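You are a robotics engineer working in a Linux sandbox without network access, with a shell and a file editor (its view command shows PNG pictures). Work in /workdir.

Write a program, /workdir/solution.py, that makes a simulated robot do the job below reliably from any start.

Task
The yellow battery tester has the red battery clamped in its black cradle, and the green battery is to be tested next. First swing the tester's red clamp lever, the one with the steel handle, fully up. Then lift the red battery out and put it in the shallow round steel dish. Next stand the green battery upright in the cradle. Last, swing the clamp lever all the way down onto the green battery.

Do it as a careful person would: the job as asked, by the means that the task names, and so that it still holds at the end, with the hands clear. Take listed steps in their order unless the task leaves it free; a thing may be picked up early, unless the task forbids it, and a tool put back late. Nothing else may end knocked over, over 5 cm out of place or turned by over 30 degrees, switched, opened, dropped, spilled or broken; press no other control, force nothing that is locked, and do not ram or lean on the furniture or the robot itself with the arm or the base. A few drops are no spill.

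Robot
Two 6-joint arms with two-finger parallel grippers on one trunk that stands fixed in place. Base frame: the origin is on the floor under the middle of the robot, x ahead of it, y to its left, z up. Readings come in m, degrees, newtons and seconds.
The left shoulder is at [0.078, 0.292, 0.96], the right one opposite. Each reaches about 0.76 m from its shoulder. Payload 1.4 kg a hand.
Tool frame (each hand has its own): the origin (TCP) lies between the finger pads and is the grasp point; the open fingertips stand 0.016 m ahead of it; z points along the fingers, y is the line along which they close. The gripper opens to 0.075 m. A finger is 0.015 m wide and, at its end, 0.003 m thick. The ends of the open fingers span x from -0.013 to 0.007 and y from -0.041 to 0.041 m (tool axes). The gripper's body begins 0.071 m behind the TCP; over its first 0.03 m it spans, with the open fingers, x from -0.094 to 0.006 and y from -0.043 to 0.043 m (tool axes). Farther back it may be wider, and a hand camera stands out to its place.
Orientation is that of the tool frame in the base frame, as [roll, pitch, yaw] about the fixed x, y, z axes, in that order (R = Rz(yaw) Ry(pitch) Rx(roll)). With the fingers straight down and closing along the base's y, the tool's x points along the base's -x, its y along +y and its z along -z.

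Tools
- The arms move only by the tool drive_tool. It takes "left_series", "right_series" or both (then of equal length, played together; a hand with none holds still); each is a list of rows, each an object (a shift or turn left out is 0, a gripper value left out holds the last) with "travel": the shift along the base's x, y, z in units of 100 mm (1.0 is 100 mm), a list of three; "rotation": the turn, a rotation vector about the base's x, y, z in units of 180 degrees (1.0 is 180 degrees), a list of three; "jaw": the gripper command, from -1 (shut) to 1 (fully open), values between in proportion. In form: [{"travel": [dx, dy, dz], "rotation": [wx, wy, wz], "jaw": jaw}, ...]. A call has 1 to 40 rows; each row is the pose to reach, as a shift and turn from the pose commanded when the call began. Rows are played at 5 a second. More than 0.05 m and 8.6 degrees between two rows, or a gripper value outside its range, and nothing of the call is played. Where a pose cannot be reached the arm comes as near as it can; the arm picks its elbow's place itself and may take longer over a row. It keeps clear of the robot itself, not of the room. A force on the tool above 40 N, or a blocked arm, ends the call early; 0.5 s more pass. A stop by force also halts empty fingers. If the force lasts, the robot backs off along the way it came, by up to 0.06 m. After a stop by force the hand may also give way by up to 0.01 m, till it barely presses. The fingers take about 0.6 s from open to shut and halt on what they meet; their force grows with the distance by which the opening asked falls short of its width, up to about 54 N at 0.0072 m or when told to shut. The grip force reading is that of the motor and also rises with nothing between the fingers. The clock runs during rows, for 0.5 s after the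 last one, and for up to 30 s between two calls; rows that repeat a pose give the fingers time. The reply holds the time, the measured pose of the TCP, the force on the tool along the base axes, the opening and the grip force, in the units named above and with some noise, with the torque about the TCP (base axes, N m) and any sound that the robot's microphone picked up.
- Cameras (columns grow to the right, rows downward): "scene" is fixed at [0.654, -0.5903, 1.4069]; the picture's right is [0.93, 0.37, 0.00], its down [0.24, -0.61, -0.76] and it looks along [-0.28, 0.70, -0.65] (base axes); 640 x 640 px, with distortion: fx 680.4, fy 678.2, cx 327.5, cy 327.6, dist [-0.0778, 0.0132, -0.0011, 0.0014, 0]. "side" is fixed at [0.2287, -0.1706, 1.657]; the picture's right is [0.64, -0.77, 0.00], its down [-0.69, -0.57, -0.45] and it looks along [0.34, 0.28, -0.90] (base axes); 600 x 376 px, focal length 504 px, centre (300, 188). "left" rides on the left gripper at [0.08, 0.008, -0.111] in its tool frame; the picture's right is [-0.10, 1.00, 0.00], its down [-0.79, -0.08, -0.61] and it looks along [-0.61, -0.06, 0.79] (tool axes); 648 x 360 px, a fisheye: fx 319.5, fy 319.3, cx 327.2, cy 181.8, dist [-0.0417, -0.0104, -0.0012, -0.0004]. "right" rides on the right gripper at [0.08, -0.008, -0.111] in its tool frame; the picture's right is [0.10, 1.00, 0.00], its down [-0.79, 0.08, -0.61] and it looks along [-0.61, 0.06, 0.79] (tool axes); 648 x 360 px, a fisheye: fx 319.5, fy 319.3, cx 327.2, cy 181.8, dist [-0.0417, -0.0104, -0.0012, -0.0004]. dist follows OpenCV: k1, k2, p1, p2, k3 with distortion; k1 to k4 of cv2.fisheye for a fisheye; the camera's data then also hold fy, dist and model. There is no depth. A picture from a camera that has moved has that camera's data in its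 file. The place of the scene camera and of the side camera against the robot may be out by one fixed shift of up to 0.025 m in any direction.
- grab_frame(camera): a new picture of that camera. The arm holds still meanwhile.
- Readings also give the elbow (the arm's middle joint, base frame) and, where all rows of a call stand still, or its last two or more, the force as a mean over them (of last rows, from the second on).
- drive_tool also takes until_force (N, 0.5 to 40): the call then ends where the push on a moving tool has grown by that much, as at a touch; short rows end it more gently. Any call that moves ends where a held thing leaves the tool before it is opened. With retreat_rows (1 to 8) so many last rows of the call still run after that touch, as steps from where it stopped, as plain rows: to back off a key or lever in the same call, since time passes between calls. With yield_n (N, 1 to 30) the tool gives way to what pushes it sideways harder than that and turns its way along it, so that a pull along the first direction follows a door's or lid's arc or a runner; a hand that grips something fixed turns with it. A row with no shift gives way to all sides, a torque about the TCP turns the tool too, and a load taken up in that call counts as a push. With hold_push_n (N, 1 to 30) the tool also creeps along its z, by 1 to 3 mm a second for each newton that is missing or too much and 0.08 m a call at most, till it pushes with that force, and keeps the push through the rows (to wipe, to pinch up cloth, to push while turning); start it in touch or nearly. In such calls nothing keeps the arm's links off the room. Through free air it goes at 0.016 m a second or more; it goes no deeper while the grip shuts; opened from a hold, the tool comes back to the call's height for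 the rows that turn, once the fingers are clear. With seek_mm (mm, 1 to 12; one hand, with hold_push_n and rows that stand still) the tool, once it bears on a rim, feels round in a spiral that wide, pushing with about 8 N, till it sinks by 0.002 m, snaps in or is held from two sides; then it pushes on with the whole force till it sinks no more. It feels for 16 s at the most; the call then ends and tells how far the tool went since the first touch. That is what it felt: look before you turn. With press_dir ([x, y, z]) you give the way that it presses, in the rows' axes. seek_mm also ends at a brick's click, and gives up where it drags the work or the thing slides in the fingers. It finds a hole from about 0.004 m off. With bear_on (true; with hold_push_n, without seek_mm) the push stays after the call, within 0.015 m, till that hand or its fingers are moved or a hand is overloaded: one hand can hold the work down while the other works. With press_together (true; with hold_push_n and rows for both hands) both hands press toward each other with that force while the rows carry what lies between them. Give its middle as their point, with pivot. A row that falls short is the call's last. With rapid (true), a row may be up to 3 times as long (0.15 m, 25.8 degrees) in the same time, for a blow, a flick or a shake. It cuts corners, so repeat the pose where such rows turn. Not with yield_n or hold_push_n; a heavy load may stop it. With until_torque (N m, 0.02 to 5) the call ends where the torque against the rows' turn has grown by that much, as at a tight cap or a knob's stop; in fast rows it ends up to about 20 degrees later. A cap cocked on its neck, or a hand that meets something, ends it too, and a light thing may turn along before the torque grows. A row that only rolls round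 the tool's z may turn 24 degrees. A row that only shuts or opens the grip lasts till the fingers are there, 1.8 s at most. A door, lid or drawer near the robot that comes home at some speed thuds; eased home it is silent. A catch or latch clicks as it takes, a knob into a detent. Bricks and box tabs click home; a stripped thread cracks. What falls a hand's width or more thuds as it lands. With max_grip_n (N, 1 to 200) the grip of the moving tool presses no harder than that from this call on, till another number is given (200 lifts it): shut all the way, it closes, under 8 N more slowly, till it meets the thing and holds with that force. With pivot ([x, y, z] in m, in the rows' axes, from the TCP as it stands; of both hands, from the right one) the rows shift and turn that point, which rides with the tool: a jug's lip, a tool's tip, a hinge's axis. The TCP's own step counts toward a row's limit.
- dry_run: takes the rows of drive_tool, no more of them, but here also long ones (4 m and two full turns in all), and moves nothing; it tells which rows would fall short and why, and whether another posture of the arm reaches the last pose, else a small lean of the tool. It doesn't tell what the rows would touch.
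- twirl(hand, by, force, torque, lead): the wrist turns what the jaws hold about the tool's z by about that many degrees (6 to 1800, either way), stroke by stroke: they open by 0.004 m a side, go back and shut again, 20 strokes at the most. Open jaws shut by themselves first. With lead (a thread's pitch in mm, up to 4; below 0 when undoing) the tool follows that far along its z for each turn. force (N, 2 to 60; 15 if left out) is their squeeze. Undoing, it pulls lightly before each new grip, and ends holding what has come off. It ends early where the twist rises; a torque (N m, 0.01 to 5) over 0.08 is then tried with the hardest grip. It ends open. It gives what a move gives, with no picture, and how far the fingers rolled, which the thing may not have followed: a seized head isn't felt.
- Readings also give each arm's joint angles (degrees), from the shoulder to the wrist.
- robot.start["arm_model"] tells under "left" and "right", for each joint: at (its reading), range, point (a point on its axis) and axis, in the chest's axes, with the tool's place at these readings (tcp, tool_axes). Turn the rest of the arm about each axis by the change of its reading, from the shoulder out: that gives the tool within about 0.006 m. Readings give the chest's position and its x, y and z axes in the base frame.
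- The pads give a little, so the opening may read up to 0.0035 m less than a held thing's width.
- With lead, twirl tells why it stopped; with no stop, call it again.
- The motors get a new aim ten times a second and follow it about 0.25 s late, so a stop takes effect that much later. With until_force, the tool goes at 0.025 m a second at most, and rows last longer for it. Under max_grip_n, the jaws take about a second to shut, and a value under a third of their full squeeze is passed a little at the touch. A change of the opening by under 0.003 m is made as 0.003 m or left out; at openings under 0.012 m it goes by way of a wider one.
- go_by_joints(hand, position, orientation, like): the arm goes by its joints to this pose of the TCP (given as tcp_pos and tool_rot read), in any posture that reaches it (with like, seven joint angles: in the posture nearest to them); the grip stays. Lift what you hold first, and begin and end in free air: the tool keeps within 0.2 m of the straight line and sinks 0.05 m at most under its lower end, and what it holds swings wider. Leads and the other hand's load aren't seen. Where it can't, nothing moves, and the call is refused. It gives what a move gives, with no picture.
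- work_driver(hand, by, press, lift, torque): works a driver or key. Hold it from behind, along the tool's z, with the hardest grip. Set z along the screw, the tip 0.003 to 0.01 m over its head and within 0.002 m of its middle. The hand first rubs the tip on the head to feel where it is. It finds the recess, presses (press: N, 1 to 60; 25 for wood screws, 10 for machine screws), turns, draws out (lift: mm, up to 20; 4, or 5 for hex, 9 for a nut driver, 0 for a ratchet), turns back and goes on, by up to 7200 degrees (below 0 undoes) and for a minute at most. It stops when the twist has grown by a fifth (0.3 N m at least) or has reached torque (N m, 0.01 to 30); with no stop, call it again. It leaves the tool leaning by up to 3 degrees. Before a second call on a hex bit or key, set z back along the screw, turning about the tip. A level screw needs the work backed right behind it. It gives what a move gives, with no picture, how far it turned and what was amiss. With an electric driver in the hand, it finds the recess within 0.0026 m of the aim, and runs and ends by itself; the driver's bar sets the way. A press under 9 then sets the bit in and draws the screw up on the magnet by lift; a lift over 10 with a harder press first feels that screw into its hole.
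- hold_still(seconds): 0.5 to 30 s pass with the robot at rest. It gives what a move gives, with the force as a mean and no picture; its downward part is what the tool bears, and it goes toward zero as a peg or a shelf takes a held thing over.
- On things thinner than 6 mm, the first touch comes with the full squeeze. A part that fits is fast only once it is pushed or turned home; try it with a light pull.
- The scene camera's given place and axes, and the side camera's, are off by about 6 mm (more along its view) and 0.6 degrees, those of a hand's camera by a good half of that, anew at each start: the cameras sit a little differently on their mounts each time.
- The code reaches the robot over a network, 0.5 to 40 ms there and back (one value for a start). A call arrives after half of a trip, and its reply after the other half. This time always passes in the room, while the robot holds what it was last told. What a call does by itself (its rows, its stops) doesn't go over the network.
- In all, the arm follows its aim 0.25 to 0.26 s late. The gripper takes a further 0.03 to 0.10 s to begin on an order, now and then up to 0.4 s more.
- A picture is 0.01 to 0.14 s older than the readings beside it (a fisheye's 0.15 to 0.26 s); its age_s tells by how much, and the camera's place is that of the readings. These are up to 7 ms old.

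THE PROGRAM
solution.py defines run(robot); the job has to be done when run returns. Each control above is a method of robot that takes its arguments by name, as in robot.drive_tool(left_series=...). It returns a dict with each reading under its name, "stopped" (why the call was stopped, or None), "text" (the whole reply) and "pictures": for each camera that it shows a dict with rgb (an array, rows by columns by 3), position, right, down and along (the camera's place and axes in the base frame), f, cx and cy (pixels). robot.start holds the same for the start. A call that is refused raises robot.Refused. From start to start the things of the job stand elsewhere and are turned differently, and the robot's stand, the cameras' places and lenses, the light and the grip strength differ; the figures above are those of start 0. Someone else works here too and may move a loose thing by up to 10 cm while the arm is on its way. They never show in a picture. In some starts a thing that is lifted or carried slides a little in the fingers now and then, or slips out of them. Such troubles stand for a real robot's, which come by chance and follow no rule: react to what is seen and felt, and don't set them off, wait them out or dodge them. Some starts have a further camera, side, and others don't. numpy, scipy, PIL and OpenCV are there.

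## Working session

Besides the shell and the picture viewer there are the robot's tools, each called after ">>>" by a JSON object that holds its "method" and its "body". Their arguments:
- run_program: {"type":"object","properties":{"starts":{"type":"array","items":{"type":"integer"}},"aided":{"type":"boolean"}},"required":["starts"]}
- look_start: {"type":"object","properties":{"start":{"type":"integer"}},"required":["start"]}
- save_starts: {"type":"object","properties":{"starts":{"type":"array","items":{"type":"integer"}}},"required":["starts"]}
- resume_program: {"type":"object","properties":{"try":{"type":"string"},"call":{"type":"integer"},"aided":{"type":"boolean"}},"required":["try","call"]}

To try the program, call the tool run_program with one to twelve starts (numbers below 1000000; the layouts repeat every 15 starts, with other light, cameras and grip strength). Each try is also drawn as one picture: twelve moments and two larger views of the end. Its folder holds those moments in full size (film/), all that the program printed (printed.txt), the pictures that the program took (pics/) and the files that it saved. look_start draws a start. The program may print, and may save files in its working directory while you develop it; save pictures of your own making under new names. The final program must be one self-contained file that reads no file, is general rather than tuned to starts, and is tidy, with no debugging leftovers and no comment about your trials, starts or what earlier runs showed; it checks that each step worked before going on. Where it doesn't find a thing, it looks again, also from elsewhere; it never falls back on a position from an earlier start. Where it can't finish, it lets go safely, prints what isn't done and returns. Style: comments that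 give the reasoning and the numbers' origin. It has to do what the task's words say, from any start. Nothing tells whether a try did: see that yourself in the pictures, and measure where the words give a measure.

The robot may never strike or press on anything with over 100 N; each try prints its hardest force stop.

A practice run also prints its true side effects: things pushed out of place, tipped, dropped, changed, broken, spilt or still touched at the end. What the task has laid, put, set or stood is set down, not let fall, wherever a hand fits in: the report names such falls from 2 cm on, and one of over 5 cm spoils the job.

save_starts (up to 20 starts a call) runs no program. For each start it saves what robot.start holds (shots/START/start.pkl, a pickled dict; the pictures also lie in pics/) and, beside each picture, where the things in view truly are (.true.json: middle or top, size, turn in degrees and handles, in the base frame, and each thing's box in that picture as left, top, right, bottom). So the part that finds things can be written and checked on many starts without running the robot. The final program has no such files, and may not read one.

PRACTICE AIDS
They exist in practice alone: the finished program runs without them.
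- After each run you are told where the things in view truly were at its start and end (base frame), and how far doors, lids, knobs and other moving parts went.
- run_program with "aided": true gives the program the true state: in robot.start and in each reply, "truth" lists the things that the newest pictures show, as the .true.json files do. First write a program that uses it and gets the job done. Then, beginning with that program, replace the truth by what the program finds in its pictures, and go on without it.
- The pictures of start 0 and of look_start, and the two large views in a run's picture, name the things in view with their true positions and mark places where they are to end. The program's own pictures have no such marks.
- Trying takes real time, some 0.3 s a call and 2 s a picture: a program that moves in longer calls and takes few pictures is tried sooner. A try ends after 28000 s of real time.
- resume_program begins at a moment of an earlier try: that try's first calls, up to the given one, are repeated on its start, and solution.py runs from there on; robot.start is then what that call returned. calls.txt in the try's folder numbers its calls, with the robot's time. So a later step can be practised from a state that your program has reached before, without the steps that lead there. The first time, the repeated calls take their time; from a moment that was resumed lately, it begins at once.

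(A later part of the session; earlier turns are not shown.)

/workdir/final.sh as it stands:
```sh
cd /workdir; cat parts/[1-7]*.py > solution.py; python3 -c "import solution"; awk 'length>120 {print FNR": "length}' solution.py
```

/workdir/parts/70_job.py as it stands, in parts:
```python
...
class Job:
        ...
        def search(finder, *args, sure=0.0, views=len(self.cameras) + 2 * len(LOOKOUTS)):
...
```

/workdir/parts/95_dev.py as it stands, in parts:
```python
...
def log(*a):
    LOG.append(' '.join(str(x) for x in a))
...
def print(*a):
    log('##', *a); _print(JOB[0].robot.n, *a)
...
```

```bash
cd /workdir; f=runs/038_start48/log.txt; n=$(grep -n "out of reach)" $f | head -1 | cut -d: -f1); sed -n "$((n-4)),$((n+70))p" $f | grep -v "loc \|find_cells\| dish \|lever" | cut -c1-190; echo ......; n=$(grep -n "shut to 17" $f | head -1 | cut -d: -f1); sed -n "$((n-42)),$((n+8))p" $f | cut -c1-210
```

```text
     held [ 8.3 -0.   8.8] axis [-0.783, -0.013, -0.622] foot [-0.5 -1.1 46.4] lean 0.3
   170 t397 l move [-15.6   6.7  88. ] err [-0.3 -0.1  0.1] [ 0.1 -0.  -0.2] F [ 5. -4. -2.] My 0.03 op 32.5 str 
DROP green [-13.5   6.8  46.8]
      ! left hand out of reach, approached as far as the arm can: row 1 (row 1: the arm can't take that pose from this posture; short by 0.0 m and 3.0 degrees)
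## Trouble: the left arm didn't finish a move (out of reach)
 > withdraw []
   TESTER off home [8.5 1.1] -0.7
 > put_aside []
   173 t403 l move [-87.   20.3 106.4] err [13.2 -8.7 30.3] [-2.2 -2.  -0.1] F [0. 0. 1.] My 0.04 op 74.9 str 
   174 t405 l move [-100.2   28.8   71.8] err [-0.  -0.1 -4.3] [0.5 0.1 0.4] F [-2.  2.  2.] My -0.01 op 74.9 str 
     held [ 8.3 -0.   8.8] axis [-0.783, -0.013, -0.622] foot [-96.4  32.1  32.9] lean 2.9
   176 t408 l move [-100.    28.2   56.8] err [ 0.3 -0.7  0.8] [ 0.2  0.3 -0.2] F [-1. -1.  1.] My 0.07 op 74.9 str 
 > lower [0.015]
   177 t409 l move [-99.4  30.   53.1] err [0.9 1.1 0.3] [-0.  -0.2  0.1] F [-1.  1.  2.] My 0.05 op 74.9 str [0.  0.  0.  0.  0.  0.1]
   178 t410 l move [-100.6   28.7   49. ] err [-0.3 -0.2 -0.1] [-0.1  0.   0. ] F [0. 0. 2.] My 0.04 op 74.9 str [0.  0.1 0.  0.  0.  0.1]
   179 t412 l move [-100.1   29.8   45.9] err [0.2 0.9 0.9] [-0.2 -0.3  0.1] F [-0.  0.  2.] My 0.08 op 74.9 str [0.  0.3 0.  0.  0.  0.1]
   180 t413 l move [-101.1   29.6   39.1] err [-0.8  0.7 -2.8] [0.1 0.3 0. ] F [-2.  2.  2.] My 0.02 op 74.9 str [ 0.   0.3 -0.   0.   0.   0. ]
   181 t414 l move [-100.3   28.5   33.8] err [-0.  -0.4 -1.3] [ 0.2 -0.1  0. ] F [0. 1. 3.] My 0.04 op 74.9 str [ 0.   0.3 -0.   0.   0.   0. ]
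   182 t416 l move [-100.4   28.8   27.8] err [-0.1 -0.1 -2. ] [-0.2  0.1 -0.3] F [-1.  0.  2.] My 0.03 op 74.9 str [ 0.   0.3 -0.   0.   0.   0. ]
   183 t417 l move [-100.9   28.6   21.8] err [-0.6 -0.3 -2. ] [-0.1 -0.1 -0.1] F [ 0. -1.  3.] My 0.04 op 74.9 str [ 0.   0.3 -0.   0.1  0.   0. ]
 > let_go []
   184 t418 l move [-104.3   31.5   17.1] err [-3.4  3.  -4.7] [0.7 0.9 0.1] F [-1.  1.  2.] My 0.00 op 74.9 str 
   186 t422 l move [-140.8   55.7   46.1] err [-4.2  2.9 -2.6] [0.3 0.5 0.1] F [ 2. -2. -2.] My -0.04 op 74.9 str 
   188 t433 l move [-319.2  415.   245.9] err [-1.6  0.9 -4.1] [-0.4  1.1  0.1] F [-1. -2. -2.] My -0.04 op 74.9 str 
   191 t462 l move [-205.5  196.8  240. ] err [0.7 2.3 0. ] [0.  0.3 0.3] F [-3.  1. -2.] My -0.01 op 74.9 str 
   193 t468 l move [-317.3  413.2  250.2] err [ 1.2 -0.1  0.2] [-0.2 -0.2  0. ] F [-0. -3. -2.] My 0.02 op 74.9 str 
   TESTER off home [8.5 1.1] -0.8
## Step: stand the green battery in the cradle
 grip chosen left ((50, np.float64(-30.340917939231204)),) cpu 87
   194 t477 l move [-58.3  31.3 120.8] err [-1.2 -3.   0.9] [-0.2 -0.1 -0.4] F [-0. -0.  1.] My 0.05 op 74.9 str 
 > pick ['green']
   196 t479 l move [-38.5  22.5 100.5] err [-1.1 -0.  -0.9] [-0.  -0.1 -0. ] F [-5.  2.  1.] My 0.09 op 65.1 str 
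   198 t481 l move [-18.2  11.2  81.1] err [-0.9  0.3 -1.1] [0.1 0.  0.1] F [-4.  2.  0.] My 0.05 op 65.1 str 
   200 t483 l move [-17.9  11.4  81.1] err [-0.5  0.5 -1.1] [ 0.  -0.  -0.1] F [-4.  2.  2.] My 0.05 op 65.1 str 
   201 grip 30.4 F 55.2
   202 t487 l move [-14.9   9.8 110.5] err [ 2.7 -1.4  3.2] [-0.5 -0.5  0.1] F [-1.  0. -4.] My -0.06 op 30.4 str 
   203 t488 l move [-17.8  10.5 109. ] err [-0.2 -0.7  1.7] [-0.1 -0.3 -0.2] F [ 5. -3. -2.] My 0.03 op 30.4 str 
     held [8.8 0.1 8.8] axis [-0.776, 0.002, -0.63] foot [-16.4  11.4  67.1] lean 0.6
 > put_in_cradle []
   205 t493 l move [ -0.2  -1.3 101.1] err [ 1.  -1.3  2.7] [ 0.1 -0.5 -0.5] F [1. 0. 1.] My 0.09 op 30.4 str 
     held [ 9.1 -0.4  7.9] axis [-0.749, -0.014, -0.662] foot [ 1.1 -4.2 59.7] lean 3.4
   207 t495 l move [ 0.7  0.8 89.6] err [0.6 0.3 1.4] [-0.  -0.2  0.3] F [-6.  2. -1.] My -0.04 op 30.4 str 
   208 t496 l move [ 0.2  1.7 88.2] err [0.1 1.2 0. ] [ 0.2 -0.  -0.4] F [ 0. -1. -0.] My -0.01 op 30.4 str 
......
 > face_lever []
   291 t744 l move [-73.4  -0.9 154.3] err [ 1.6 -0.9 -0.7] [-0.1 -0.2  0.1] F [-2.  1. -1.] My -0.05 op 74.9 str 
     292 scene loc tester sh 0.99 n 246 d [-5.5  6.   0. ] [ 0.  -0.   0.6]  LEV 72.5 TES [0.565, -0.027, 0.826] -90.0 t0 B[0.464, -0.215, 0.814] t0 B[0.547, 0.016, 0.837] t0
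   TESTER off home [-5.5  6. ] 0.6
     293 left loc tester sh 0.99 n 226 d [0.5 3.7 2. ] [ 0.7 -0.5 -0.8]  LEV 72.5 TES [0.565, -0.027, 0.826] -90.0 t0 B[0.464, -0.215, 0.814] t0 B[0.547, 0.016, 0.837] t0
     293 lever left [70.79, 0.94]  LEV 72.5 TES [0.565, -0.027, 0.826] -90.0 t0 B[0.464, -0.215, 0.814] t0 B[0.547, 0.016, 0.837] t0
 > stroke [25]
   294 t748 l move [-10.5   2.4 168.2] err [-1.4  2.3 -0.3] [ 0.3  0.2 -0.1] F [-6.  4. -1.] My 0.05 op 40.9 str 
     295 left loc tester sh 0.91 n 161 d [ 0.7 -2.9 -0.9] [-0.4  0.4  0.1]  LEV 72.5 TES [0.565, -0.027, 0.826] -90.0 t0 B[0.464, -0.215, 0.814] t0 B[0.547, 0.016, 0.837] t0
 > take_lever []
  target tilt 42 yaw 0
   296 t750 l move [  1.9  -0.2 154.4] err [-1.  -0.2 -0.8] [ 0.1  0.4 -0.2] F [-9.  4. -2.] My -0.07 op 40.9 str 
     297 left loc tester sh 0.88 n 180 d [-0.5 -0.9 -0. ] [-0.   0.1  0. ]  LEV 72.5 TES [0.565, -0.027, 0.826] -90.0 t0 B[0.464, -0.215, 0.814] t0 B[0.547, 0.016, 0.837] t0
   298 t753 l move [ 19.4  -2.1 140.2] err [ 1.8 -2.1  1.4] [-0.1 -0.5  0.1] F [-7.  3. -1.] My 0.05 op 40.9 str 
   299 t754 l move [ 19.8  -0.3 140.3] err [ 2.1 -0.3  1.5] [-0.3 -0.4 -0.1] F [11. -8.  1.] My 0.01 op 40.9 str 
   300 t755 l move [ 16.   -0.2 134.6] err [-1.7 -0.2 -4.2] [0.2 0.1 0.1] F [ 3. -2.  1.] My 0.00 op 40.9 str 
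   301 t756 l move [ 16.8   0.9 135.9] err [-0.9  0.9 -2.9] [ 0.3  0.4 -0.2] F [-5.  3. -1.] My -0.03 op 40.9 str 
   302 t757 l move [ 18.8  -0.3 140.5] err [ 1.1 -0.3  1.7] [-0.2 -0.5  0.2] F [ 1.  0. -2.] My 0.04 op 40.9 str 
   303 grip 17.1 F 49.4
   304 t766 l move [  0.3  -5.4 120.5] err [ 0.1  1.  -3.9] [ 0.5  0.5 -0.3] F [1. 1. 2.] My 0.12 op 17.1 str [ 0.2  0.   0.  -0.3  0.5  0. ]
 > leave_lever [np.float64(-34.34526093739414)]
   305 t767 l move [ -4.8   0.6 120.4] err [ 0.3 -0.1 -0.1] [-0.  -0.1  0. ] F [1. 1. 2.] My 0.13 op 17.1 str 
   307 t770 l move [-42.1  -0.4 132. ] err [ 1.7 -1.3  2.4] [-0.2 -0.7 -0.3] F [ 4. -3. -1.] My 0.09 op 43.0 str 
 > face_lever []
   308 t777 l move [-74.5  -0.6 157.9] err [ 0.5 -0.6  2.9] [-0.1 -0.4  0.3] F [-5.  4. -3.] My -0.07 op 74.9 str 
     309 scene loc tester sh 0.98 n 234 d [-6.5  6.3  0. ] [ 0. -0.  1.]  LEV 39.0 TES [0.565, -0.026, 0.826] -89.0 t0 B[0.464, -0.215, 0.814] t0 B[0.546, 0.017, 0.837] t0
   TESTER off home [-6.5  6.3] 1.0
     310 left loc tester sh 0.99 n 216 d [-0.6  3.4  1.6] [ 0.3 -0.3 -0.2]  LEV 39.0 TES [0.565, -0.026, 0.826] -89.0 t0 B[0.464, -0.215, 0.814] t0 B[0.546, 0.017, 0.837] t0
     310 lever left [38.65, 0.97]  LEV 39.0 TES [0.565, -0.026, 0.826] -89.0 t0 B[0.464, -0.215, 0.814] t0 B[0.546, 0.017, 0.837] t0
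 > stroke [-1.8]
   311 t783 l move [-11.3  -0.  172.3] err [-0.  -0.   0.6] [-0.2 -0.3 -0.1] F [-7.  4. -1.] My -0.06 op 31.5 str 
     312 left loc tester sh 0.91 n 168 d [ 0.2 -2.7  0.1] [-0.1 -0.2  0. ]  LEV 39.0 TES [0.565, -0.026, 0.826] -89.0 t0 B[0.464, -0.215, 0.814] t0 B[0.546, 0.017, 0.837] t0
 > take_lever []
  target tilt 36 yaw 0
   313 t784 l move [  1.3  -1.2 158.3] err [ 2.  -1.2  1.2] [-0.6 -0.6 -0.1] F [-5.  2. -1.] My 0.01 op 31.5 str 
     314 left loc tester sh 0.92 n 173 d [ 0.4 -0.8  0.1] [-0.  -0.1  0. ]  LEV 39.0 TES [0.565, -0.026, 0.826] -89.0 t0 B[0.464, -0.215, 0.814] t0 B[0.546, 0.017, 0.837] t0
   315 t787 l move [ 11.5  -1.9 136.9] err [-0.6 -1.9 -2.4] [-0.1 -0.1 -0.1] F [-2.  2.  1.] My 0.06 op 31.5 str 
   316 t788 l move [ 12.    0.6 127.9] err [ -0.2   0.6 -11.4] [ 0.4  0.7 -0.2] F [ 7. -4.  0.] My 0.05 op 31.5 str 
   317 t789 l move [ 14.9  -2.5 150.9] err [ 2.8 -2.4 11.6] [-0.8 -1.2  0. ] F [ 6. -4.  1.] My 0.01 op 31.5 str 
   318 t791 l move [ 15.   -0.1 149.3] err [ 2.9  0.  10. ] [-0.7 -1.6  0.2] F [ 1. -0. -0.] My 0.04 op 31.5 str 
   319 t792 l move [ 12.5  -0.9 130.7] err [ 0.4 -0.9 -8.6] [ 0.6  0.5 -0.2] F [1. 0. 1.] My 0.01 op 31.5 str 
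   320 grip 16.8 F 55.0
## Trouble: the fingers shut to 17 mm, which isn't the lever's width
 > withdraw []
   322 t798 l move [-12.2  -1.  162.7] err [ -1.    0.9 -10.3] [0.3 0.5 0. ] F [-2.  1. -3.] My -0.02 op 42.7 str 
   324 t810 l move [-290.9  415.2  249.7] err [-0.4 -2.5 -0.3] [-0.8  0.3  0.1] F [-2. -2. -2.] My -0.03 op 42.7 str 
     325 scene loc tester sh 1.00 n 237 d [0.  0.3 0. ] [ 0. -0.  0.]  LEV 37.2 B[0.464, -0.215, 0.814] t0 B[0.546, 0.017, 0.837] t0
     325 lever scene [35.77, 0.9]  LEV 37.2 B[0.464, -0.215, 0.814] t0 B[0.546, 0.017, 0.837] t0
     325 scene loc red sh 0.00 n 0 d [0. 0. 0.] [0. 0. 0.] 
     find_cells scene red [(array([ -84.8, -241.5,   25.6]), np.float64(-0.04), np.float64(0.72))]
     325 scene loc red sh 0.95 n 55 d [-0.  -0.1 -0.2] [-0.1  0.1 -0. ] 
```

```bash
cd /workdir; ls runs | cut -d_ -f1 | uniq -c | tail -15; python3 - <<'E'
import re,glob,numpy as np
from collections import defaultdict
res=defaultdict(list)
for f in sorted(glob.glob('runs/0[23]*/log.txt')):
    run=f.split('/')[1];L=open(f).read().split('\n')
    for i,l in enumerate(L):
        m=re.match(r'\s+(\d+) grip ([\d.]+)',l)
        if m:
            for k in range(i-1,i-4,-1):
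                e=re.search(r'move .*? err \[([^\]]*)\]',L[k])
                if e:
                    e=np.array(e.group(1).split(),float);res[run[:3]].append(np.linalg.norm(e))
                    if np.linalg.norm(e)>5.5: print(run,m.group(1),m.group(2),e)
                    break
for k,v in res.items(): print(k,len(v),np.percentile(v,[50,90,99]).round(1))
E
```

```text
      1 022
      2 023
      2 024
      6 025
      6 026
      6 027
     12 028
      6 029
     12 032
      8 033
     12 034
      8 035
      6 036
      5 037
      3 038
020_start29 210 6.7 [-2.4  0.2 -6.5]
020_start30 194 17.3 [ -3.6   2.6 -14.7]
020_start32 297 17.0 [ 2.4 -1.6  5.1]
020_start33 205 7.2 [ 1.2 -0.7  8.7]
037_start48 297 32.9 [ 5.6 -4.6 18.4]
037_start48 385 30.4 [ 9.1 -1.3 19.2]
037_start48 508 30.1 [ 1.7 -3.3 14.8]
037_start48 674 29.7 [ 2.6 -0.5  9.6]
038_start48 320 16.8 [ 0.4 -0.9 -8.6]
020 77 [ 1.4  2.3 10.4]
022 1 [1.4 1.4 1.4]
023 2 [1.3 1.6 1.7]
024 2 [0.6 0.8 0.8]
025 56 [1.3 2.3 2.8]
026 63 [1.1 1.9 2.8]
027 75 [1.3 2.3 3.3]
028 105 [1.2 1.9 2.1]
029 59 [1.3 1.9 2.9]
033 101 [1.3 2.  2.6]
036 76 [1.2 1.8 2.8]
037 57 [ 1.5  2.9 20.4]
038 39 [1.4 2.4 6.5]
```

```bash
cd /workdir; grep " l move" runs/038_start48/log.txt | awk '$1>=186' | sed -E 's/ F \[.*str/ /' | cut -c1-110
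```

```text
   186 t422 l move [-140.8   55.7   46.1] err [-4.2  2.9 -2.6] [0.3 0.5 0.1]  
   188 t433 l move [-319.2  415.   245.9] err [-1.6  0.9 -4.1] [-0.4  1.1  0.1]  
   191 t462 l move [-205.5  196.8  240. ] err [0.7 2.3 0. ] [0.  0.3 0.3]  
   193 t468 l move [-317.3  413.2  250.2] err [ 1.2 -0.1  0.2] [-0.2 -0.2  0. ]  
   194 t477 l move [-58.3  31.3 120.8] err [-1.2 -3.   0.9] [-0.2 -0.1 -0.4]  
   196 t479 l move [-38.5  22.5 100.5] err [-1.1 -0.  -0.9] [-0.  -0.1 -0. ]  
   198 t481 l move [-18.2  11.2  81.1] err [-0.9  0.3 -1.1] [0.1 0.  0.1]  
   200 t483 l move [-17.9  11.4  81.1] err [-0.5  0.5 -1.1] [ 0.  -0.  -0.1]  
   202 t487 l move [-14.9   9.8 110.5] err [ 2.7 -1.4  3.2] [-0.5 -0.5  0.1]  
   203 t488 l move [-17.8  10.5 109. ] err [-0.2 -0.7  1.7] [-0.1 -0.3 -0.2]  
   205 t493 l move [ -0.2  -1.3 101.1] err [ 1.  -1.3  2.7] [ 0.1 -0.5 -0.5]  
   207 t495 l move [ 0.7  0.8 89.6] err [0.6 0.3 1.4] [-0.  -0.2  0.3]  
   208 t496 l move [ 0.2  1.7 88.2] err [0.1 1.2 0. ] [ 0.2 -0.  -0.4]  
   210 t499 l move [-12.3   9.6  91. ] err [ 1.2 -0.8 -0.2] [-0.  -0.4 -0.1]  
   212 t503 l move [-49.9   8.9 134.9] err [ 1.2 -1.6  2.7] [-0.3 -0.4 -0.3]  
   214 t513 l move [-318.8  410.2  250. ] err [-0.3 -3.2 -0. ] [-0.4  0.1  0.2]  
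   217 t538 l move [-117.1   -9.3   98.4] err [ 0.5  2.8 -1.7] [ 0.6 -0.3  0.1]  
   219 t555 l move [-138.1  -22.3   63.4] err [ 1.1 -1.   1.9] [-0.3 -0.3  0.1]  
   221 t558 l move [-117.8  -17.    38.6] err [ 1.5  1.5 -1.4] [ 0.2 -0.1 -0.1]  
   223 t560 l move [-96.5 -15.   18.7] err [ 1.6 -0.3 -0.1] [ 0.2 -0.3 -0.3]  
   225 t562 l move [-105.1  -11.5   17.5] err [-1.1 -1.1 -1.9] [-0.2  0.   0.1]  
   227 t565 l move [-103.7  -14.6   45.9] err [ 1.4 -1.8  1.2] [-0.1 -0.1 -0. ]  
   229 t570 l move [-105.1   24.7   52. ] err [-0.4  0.3 -2.1] [ 0.5  0.  -0.4]  
   231 t572 l move [-104.8   26.2   32.1] err [ 0.   1.8 -2. ] [ 0.5  0.1 -0. ]  
   232 t573 l move [-104.3   23.4   29.4] err [ 0.4 -1.   1.3] [-0.2 -0.1  0.1]  [ 0.   0.1  0.2 -0.1  0.   0.
   233 t575 l move [-103.9   24.1   25.3] err [ 0.9 -0.3 -0.1] [-0.1 -0.2  0.1]  [ 0.   0.1  0.2 -0.1  0.  -0.
   234 t576 l move [-105.    23.7   20. ] err [-0.2 -0.7 -1.3] [ 0.1  0.1 -0.1]  [ 0.   0.1  0.4 -0.1  0.  -0.
   235 t577 l move [-102.8   23.6   18.1] err [ 1.9 -0.8  2.1] [-0.3 -0.4 -0.1]  [ 0.   0.3  0.4 -0.1  0.  -0.
   236 t579 l move [-103.8   22.7   18.3] err [ 0.9 -1.7  4.2] [-0.1 -0.7  0. ]  [ 0.   0.7  0.4 -0.1 -0.1 -0.
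   237 t580 l move [-102.9   24.    18.2] err [ 1.9 -0.4  3.9] [ 0.1 -0.5  0. ]  [-0.   1.   0.7 -0.1 -0.5 -0.
   238 t582 l move [-102.8   24.    18. ] err [ 2.  -0.4  3.8] [-0.1 -0.5  0.1]  [-0.   1.3  0.9 -0.2 -0.8  0.
   239 t583 l move [-102.8   23.6   18.3] err [-0.1 -0.4  0.3] [ 0.  -0.1  0. ]  
   241 t586 l move [-135.6    7.1   54.7] err [-1.1 -0.3  1.5] [ 0.1 -0.1  0.1]  
   243 t599 l move [-317.3  411.6  249.7] err [ 1.2 -1.7 -0.3] [-0.7 -0.2  0.2]  
   246 t624 l move [-86.6  58.6 100.8] err [1.6 0.3 3.1] [-0.6  0.4  0.3]  
   248 t635 l move [-122.7    9.1   74.3] err [ 0.7 -1.   1.2] [-0.3  0.5  0.1]  
   250 t637 l move [-111.1   18.6   46.4] err [1.3 1.8 0.8] [-0.   0.6  0.4]  
   252 t639 l move [-100.8   24.3   20.4] err [-0.4  1.4  1.3] [-0.1  0.5  0.3]  
   254 t640 l move [-95.8  18.5  26.5] err [ 4.6 -4.4  6.3] [-0.9 -0.6  0.4]  
   255 t642 l move [-100.6   23.2   20.6] err [-0.2  0.4  0.4] [ 0.3  0.2 -0. ]  
   257 t645 l move [-101.8   23.2   45.4] err [-1.6 -0.3 -0.6] [ 0.6  1.2 -0.3]  
   260 t662 l move [-96.3   3.2  90.1] err [-3.3  3.2 -2.2] [ 0.3 -0.6  0. ]  
   262 t668 l move [-2.9  1.1 94.3] err [0.1 1.1 2. ] [ 0.7 -0.7 -0.2]  
   264 t669 l move [-3.   0.2 80.7] err [-0.6  0.4 -1.1] [-0.3 -0.5 -0.4]  
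   266 t671 l move [-1.8 -0.2 76.7] err [ 0.5 -0.3  0.2] [ 0.2 -0.1 -0. ]  [-0.1  0.   0.   0.3 -0.2  0.2]
   267 t672 l move [-1.6 -0.4 71.9] err [ 0.7 -0.5 -0.8] [-0.3 -0.3  0.2]  [-0.1  0.   0.   0.3 -0.4  0.2]
   268 t674 l move [-2.2 -0.7 65.8] err [ 0.1 -0.8 -2.1] [-0.2 -0.1 -0.3]  [-0.1  0.   0.   0.3 -0.4  0.2]
   269 t675 l move [-0.2 -1.3 64.5] err [ 2.1 -1.4  2.7] [-0.8 -0.6  0.3]  [-0.1  0.1  0.   0.3 -0.4  0.2]
   270 t677 l move [-0.6 -1.6 64.2] err [ 1.7 -1.7  3.7] [-0.5 -0.8 -0.1]  [-0.1  0.4  0.   1.3 -0.4  0.2]
   271 t678 l move [-0.4 -1.2 64.4] err [ 1.9 -1.3  4.2] [-0.5 -0.5  0.2]  [-0.1  0.6  0.   1.3 -0.4  0.2]
   272 t679 l move [-0.8 -1.5 64.3] err [-0.4 -0.3 -0.1] [ 0.1  0.  -0.1]  
   274 t683 l move [-41.   -3.5  92.8] err [ 2.3 -2.8  2.8] [-0.5 -0.8  0.1]  
   276 t694 l move [-320.   414.8  251.5] err [-1.4  1.7  1.5] [-0.2  0.3  0.2]  
   279 t716 l move [-73.7   0.6 155.6] err [1.3 0.6 0.6] [-0.2 -0.5 -0.1]  
   281 t719 l move [  8.5  -3.1 164.9] err [ 0.7 -3.1 -1.5] [-0.2 -0.5 -0.1]  
   283 t722 l move [ 19.2   1.6 154.1] err [-2.   1.6 -0.2] [ 0.3 -0.  -0.3]  
   285 t724 l move [ 38.6  -0.8 139.3] err [ 1.1 -0.8 -0.3] [-0.1 -0.3  0.4]  
   287 t732 l move [  8.1  -0.7 131.7] err [-0.4  1.4 -3.4] [ 0.8  0.5 -0.4]  [ 0.1 -0.2  0.  -0.1  0.3  0. ]
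   288 t734 l move [ 16.8   0.5 131.4] err [-0.   0.1 -0.3] [ 0.  -0.1  0. ]  
   290 t738 l move [-19.   -0.1 144.7] err [ 2.3 -1.6  4.1] [-0.3 -0.8 -0.4]  
   291 t744 l move [-73.4  -0.9 154.3] err [ 1.6 -0.9 -0.7] [-0.1 -0.2  0.1]  
   294 t748 l move [-10.5   2.4 168.2] err [-1.4  2.3 -0.3] [ 0.3  0.2 -0.1]  
   296 t750 l move [  1.9  -0.2 154.4] err [-1.  -0.2 -0.8] [ 0.1  0.4 -0.2]  
   298 t753 l move [ 19.4  -2.1 140.2] err [ 1.8 -2.1  1.4] [-0.1 -0.5  0.1]  
   299 t754 l move [ 19.8  -0.3 140.3] err [ 2.1 -0.3  1.5] [-0.3 -0.4 -0.1]  
   300 t755 l move [ 16.   -0.2 134.6] err [-1.7 -0.2 -4.2] [0.2 0.1 0.1]  
   301 t756 l move [ 16.8   0.9 135.9] err [-0.9  0.9 -2.9] [ 0.3  0.4 -0.2]  
   302 t757 l move [ 18.8  -0.3 140.5] err [ 1.1 -0.3  1.7] [-0.2 -0.5  0.2]  
   304 t766 l move [  0.3  -5.4 120.5] err [ 0.1  1.  -3.9] [ 0.5  0.5 -0.3]  [ 0.2  0.   0.  -0.3  0.5  0. ]
   305 t767 l move [ -4.8   0.6 120.4] err [ 0.3 -0.1 -0.1] [-0.  -0.1  0. ]  
   307 t770 l move [-42.1  -0.4 132. ] err [ 1.7 -1.3  2.4] [-0.2 -0.7 -0.3]  
   308 t777 l move [-74.5  -0.6 157.9] err [ 0.5 -0.6  2.9] [-0.1 -0.4  0.3]  
   311 t783 l move [-11.3  -0.  172.3] err [-0.  -0.   0.6] [-0.2 -0.3 -0.1]  
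   313 t784 l move [  1.3  -1.2 158.3] err [ 2.  -1.2  1.2] [-0.6 -0.6 -0.1]  
   315 t787 l move [ 11.5  -1.9 136.9] err [-0.6 -1.9 -2.4] [-0.1 -0.1 -0.1]  
   316 t788 l move [ 12.    0.6 127.9] err [ -0.2   0.6 -11.4] [ 0.4  0.7 -0.2]  
   317 t789 l move [ 14.9  -2.5 150.9] err [ 2.8 -2.4 11.6] [-0.8 -1.2  0. ]  
   318 t791 l move [ 15.   -0.1 149.3] err [ 2.9  0.  10. ] [-0.7 -1.6  0.2]  
   319 t792 l move [ 12.5  -0.9 130.7] err [ 0.4 -0.9 -8.6] [ 0.6  0.5 -0.2]  
   322 t798 l move [-12.2  -1.  162.7] err [ -1.    0.9 -10.3] [0.3 0.5 0. ]  
   324 t810 l move [-290.9  415.2  249.7] err [-0.4 -2.5 -0.3] [-0.8  0.3  0.1]  
   327 t828 l move [-74.8   2.8 153.6] err [ 0.1  2.8 -1.4] [ 0.3 -0.1  0.2]  
   329 t833 l move [-12.7   0.9 171.3] err [0.  0.9 0.4] [ 0.2 -0.4  0. ]  
   331 t835 l move [ -3.9   2.  155.9] err [-1.8  1.9 -0.6] [ 0.6  0.1 -0.1]  
   333 t837 l move [  9.9   1.3 137.8] err [-0.9  1.3 -0.8] [ 0.1  0.2 -0.1]  
   335 t846 l move [  1.8  -5.3 114.2] err [ 1.4  1.3 -5.5] [0.3 0.1 0.2]  [ 0.1 -0.8  0.   0.   0.   0. ]
   336 t848 l move [  0.3  -6.2 105. ] err [ 3.6  0.5 -7. ] [ 0.6  0.1 -0.7]  [ 0.1  2.6  2.   6.  -0.5  0.4]
   337 t849 l move [ -5.4  -0.1 106. ] err [ 0.6 -0.5  1. ] [-0.4 -0.1  0.2]  
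   339 t852 l move [-40.5  -2.3 115.6] err [ 3.2 -2.3 -1.3] [-0.2 -0.6 -0.3]  
   340 t855 l move [-79.3  -0.1 136.7] err [-0.2  1.6 -1.3] [-0.1 -0.4 -0.2]  
   342 t867 l move [-301.8  419.7  249.8] err [ 2.2  0.6 -0.2] [-0.5  0.   0.3]  
```

```bash
cd /workdir; sh final.sh; mkdir -p old/v9; cp parts/*.py solution.py old/v9/; python3 -m pyflakes solution.py 2>&1 | head; wc -l solution.py; grep -n -i "start [0-9]\|trial\|earlier\|debug\|open(\|pickle\|truth" solution.py; sed -n 1,219p solution.py
```

```text
python3.13: No module named pyflakes
1945 solution.py
"""Changes the battery in the tester: lever up, red battery into the dish, green one in, lever down.

Seeing. The tester, its lever and the batteries are modelled as convex pieces of known size and paint. A pose is
found by fitting the model's paint edges to a picture; the steel dish is found by its two circles. The cameras'
stated places and the arms' readings are out by more than the cradle's play, so the tester serves as the
landmark for all of them, and a hand looks at it anew before each close move.

Moving. The joints are soft and sticky and the force reading is coarse, so the moves are planned in joint angles
that lead by friction and sag, and forces are set and felt as the joints' lag behind their command.

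Working. Each round clears the hands, finds everything anew, and does the first step that the pictures show to be
left. That checks the step before it, and also takes care of a battery that slipped or a thing that was moved.
"""

from collections import namedtuple
from functools import cached_property
from itertools import islice, product

import cv2
import numpy as np
from scipy.ndimage import gaussian_filter1d, map_coordinates
from scipy.spatial import ConvexHull
from scipy.spatial.transform import Rotation

# ---------------------------------------------------------------- poses (4 x 4 matrices)

UP = np.array([0.0, 0.0, 1.0])


def pose(position=(0, 0, 0), rotation=np.eye(3)):
    T = np.eye(4)
    T[:3, :3], T[:3, 3] = rotation, position
    return T


def turn(axes, degrees):
    return Rotation.from_euler(axes, degrees, degrees=True).as_matrix()


def spin(vector):
    return Rotation.from_rotvec(vector).as_matrix()


def spin_of(R):
    return Rotation.from_matrix(R).as_rotvec()


def inv(T):
    return pose(-T[:3, :3].T @ T[:3, 3], T[:3, :3].T)


def apply(T, points):
    return np.asarray(points, float) @ T[:3, :3].T + T[:3, 3]


def shifted(T, by):
    return pose(T[:3, 3] + by, T[:3, :3])


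def backed(T, distance):
    """A tool pose drawn back along its fingers."""
    return shifted(T, -distance * T[:3, 2])


def with_point(rotation, tool_point, point):
    """The tool pose with that rotation which has `tool_point` at `point`."""
    return pose(point - rotation @ tool_point, rotation)


def unit(v):
    return v / (np.linalg.norm(v, axis=-1, keepdims=True) + 1e-12)


def bearing(v):
    return np.degrees(np.arctan2(v[1], v[0]))


def lean(T):
    """Degrees between a pose's z and the vertical."""
    return np.degrees(np.arccos(np.clip(T[2, 2], -1, 1)))


def apart(a, b):
    """The level distance between two points."""
    return np.hypot(a[0] - b[0], a[1] - b[1])


def gap(A, B):
    """Shift and rotation vector that take pose A to pose B."""
    return B[:3, 3] - A[:3, 3], spin_of(B[:3, :3] @ A[:3, :3].T)


def part_way(A, B, share):
    shift, rotation = gap(A, B)
    return pose(A[:3, 3] + share * shift, spin(share * rotation) @ A[:3, :3])


def aim(tilt, yaw):
    """Fingers closing level, leaning `tilt` degrees from straight down toward the bearing `yaw`."""
    return turn("z", yaw) @ turn("y", 180 - tilt)


# ---------------------------------------------------------------- shapes

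PAINTS = ["yellow", "red", "green", "dark"]  # paints whose edges can be measured


class Solid:
    """A convex piece of one paint. "plain" shows no paint; "unknown" hides whatever is behind it."""

    def __init__(self, paint, corners):
        self.paint, self.corners = paint, np.asarray(corners, float)
        self.faces = np.unique(ConvexHull(self.corners).equations.round(7), axis=0)

    def depth(self, origin, rays):
        """Distance along each ray to the solid; infinite where the ray misses it."""
        slope = rays @ self.faces[:, :3].T
        slope[slope == 0] = 1e-12
        t = -(self.faces[:, :3] @ origin + self.faces[:, 3]) / slope
        enter, leave = np.where(slope < 0, t, 0).max(1), np.where(slope > 0, t, np.inf).min(1)
        return np.where(enter < leave, enter, np.inf)

    def distance(self, points):
        """How far the points lie outside (a little too low off edges); below 0 inside."""
        return (points @ self.faces[:, :3].T + self.faces[:, 3]).max(1)

    @cached_property
    def cloud(self):
        """Points on the surface, about 8 mm apart."""
        axes = [np.linspace(low, high, int((high - low) / 0.008) + 2)
                for low, high in zip(self.corners.min(0), self.corners.max(0))]
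        grid = np.stack(np.meshgrid(*axes), -1).reshape(-1, 3)
        return np.vstack([self.corners[::3], grid[np.abs(self.distance(grid) + 0.002) < 0.003]])


def block(paint, xs, ys, zs, radius=0.0):
    """A box between these limits, its edges rounded by `radius`."""
    centres = np.array([(x, y, z) for x in xs for y in ys for z in zs], float)
    if radius == 0:
        return Solid(paint, centres)
    outward = np.sign(centres - centres.mean(0))
    octant = unit(np.array([(i, j, 3 - i - j) for i in range(4) for j in range(4 - i)], float))
    return Solid(paint, (centres[:, None] + radius * outward[:, None] * (octant - 1)).reshape(-1, 3))


def drum(paint, x, y, *rings, sides=32):
    """A round upright piece from its (radius, height) rings."""
    angles = np.arange(sides) * 2 * np.pi / sides
    return Solid(paint, [(x + r * np.cos(a), y + r * np.sin(a), z) for r, z in rings for a in angles])


def placed(solids, T):
    return [Solid(solid.paint, apply(T, solid.corners)) for solid in solids]


# Sizes in m, measured on the things themselves. The tester's frame has its origin on the bench
# under the middle of the cradle, x from the cradle to the lever's post, and z up.
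BENCH = 0.78  # height of the bench top
TESTER_TOP, CRADLE_FLOOR, CRADLE_RIM = 0.0222, 0.027, 0.039
HINGE = np.array([0.037, 0.0, 0.094])
LEVER_UP = 100.0  # degrees from lying on a battery to the upper stop
CELL_RADIUS, CELL_LENGTH = 0.0164, 0.0582  # a D cell without its plus nub
NUB_HEIGHT = 0.002
CELL_WEIGHT = 1.3  # N
DISH_RIM, DISH_HEIGHT, DISH_BASE, DISH_FLOOR = 0.0615, 0.027, 0.040, 0.004

TESTER_MIDDLE = np.array([0.021, -0.044, 0.015])
BUTTON = np.array([-0.0122, -0.0844, 0.0357])
TESTER = [
    block("yellow", (-0.0342, 0.076), (-0.1192, 0.031), (0, TESTER_TOP), radius=0.006),
    *[block("plain", xs, ys, (TESTER_TOP, CRADLE_RIM)) for side in ((-0.0238, -0.019), (0.019, 0.0238))
      for xs, ys in ((side, (-0.0238, 0.0238)), ((-0.0238, 0.0238), side))],  # the cradle's walls
    block("plain", (-0.019, 0.019), (-0.019, 0.019), (TESTER_TOP, CRADLE_FLOOR)),
    block("plain", (0.0322, 0.0426), (-0.0068, 0.0068), (TESTER_TOP, 0.092)),  # post
    drum("plain", 0.041, -0.0793, (0.0292, TESTER_TOP), (0.0292, 0.0315)),  # dial
    drum("plain", *BUTTON[:2], (0.0133, TESTER_TOP), (0.0133, 0.0253)),  # the test button's collar
    drum("red", *BUTTON[:2], (0.0096, 0.0253), (0.0096, BUTTON[2])),
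    *[drum("plain", 0.0563, y, (0.0087, TESTER_TOP), (0.0087, 0.024), (0.003, 0.031), sides=16)
      for y in (0.006, -0.024)],  # lamps
]
# The lever's frame has its origin in the hinge, and is the tester's when the lever is down.
LEVER = [
    block("red", (-0.0502, 0.0), (-0.0083, 0.0083), (-0.001, 0.0025)),
    drum("plain", -0.037, 0, (0.0075, -0.007), (0.0075, -0.001), sides=16),  # brass contact
    *[block("plain", xs, (-0.0034, 0.0034), (0.0025, 0.026)) for xs in ((-0.0495, -0.043), (-0.0155, -0.009))],
    Solid("plain", [(x, y, z) for y in (-0.0034, 0.0034)
                    for x, z in ((-0.0495, 0.026), (-0.040, 0.0335), (-0.0185, 0.0335), (-0.009, 0.026))]),
]
# A battery's frame has its origin in its middle and z toward its plus end.
CELL = {paint: [drum(paint, 0, 0, (CELL_RADIUS - 0.001, -CELL_LENGTH / 2), (CELL_RADIUS, 0.001 - CELL_LENGTH / 2),
                     (CELL_RADIUS, CELL_LENGTH / 2 - 0.001), (CELL_RADIUS - 0.001, CELL_LENGTH / 2))]
        for paint in ("red", "green")}


def lever_pose(tester, angle):
    return tester @ pose(HINGE, turn("y", angle))


def gripper(opening, paint="unknown"):
    """The two wedge-shaped fingers and the slide behind them, in the tool's frame."""
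    solids = [block("unknown", (-0.094, 0.008), (-opening / 2 - 0.032, opening / 2 + 0.032), (-0.1, -0.038))]
    for side in (-1, 1):
        # Cross-sections from the tip back: z, inner face, outer face, far edge.
        cuts = [[(x, side * (opening / 2 + y), z)
                 for x, y in ((0.006, inner), (0.006, outer), (far, inner), (far, inner + 0.002))]
                for z, inner, outer, far in ((0.0165, 0.0001, 0.0034, -0.0048), (-0.003, 0.0001, 0.0056, -0.0212),
                                             (-0.04, 0.0046, 0.0198, -0.0545))]
        solids += [Solid(paint, cuts[0] + cuts[1]), Solid(paint, cuts[1] + cuts[2])]
    return solids


# What else of a hand can touch things, from the robot's description and pictures of the other hand.
HAND_BODY = [
    block("unknown", (-0.094, 0.008), (-0.055, 0.055), (-0.105, -0.062)),
    block("unknown", (-0.085, 0.0), (-0.04, 0.04), (-0.24, -0.105)),  # wrist
    block("unknown", (0.0, 0.1), (-0.02, 0.02), (-0.133, -0.1)),  # the camera on its stalk
]
DISH_WALL = drum("plain", 0, 0, (DISH_RIM, DISH_HEIGHT), ((DISH_BASE + DISH_RIM) / 2, DISH_HEIGHT / 2),
                 sides=48).corners
```

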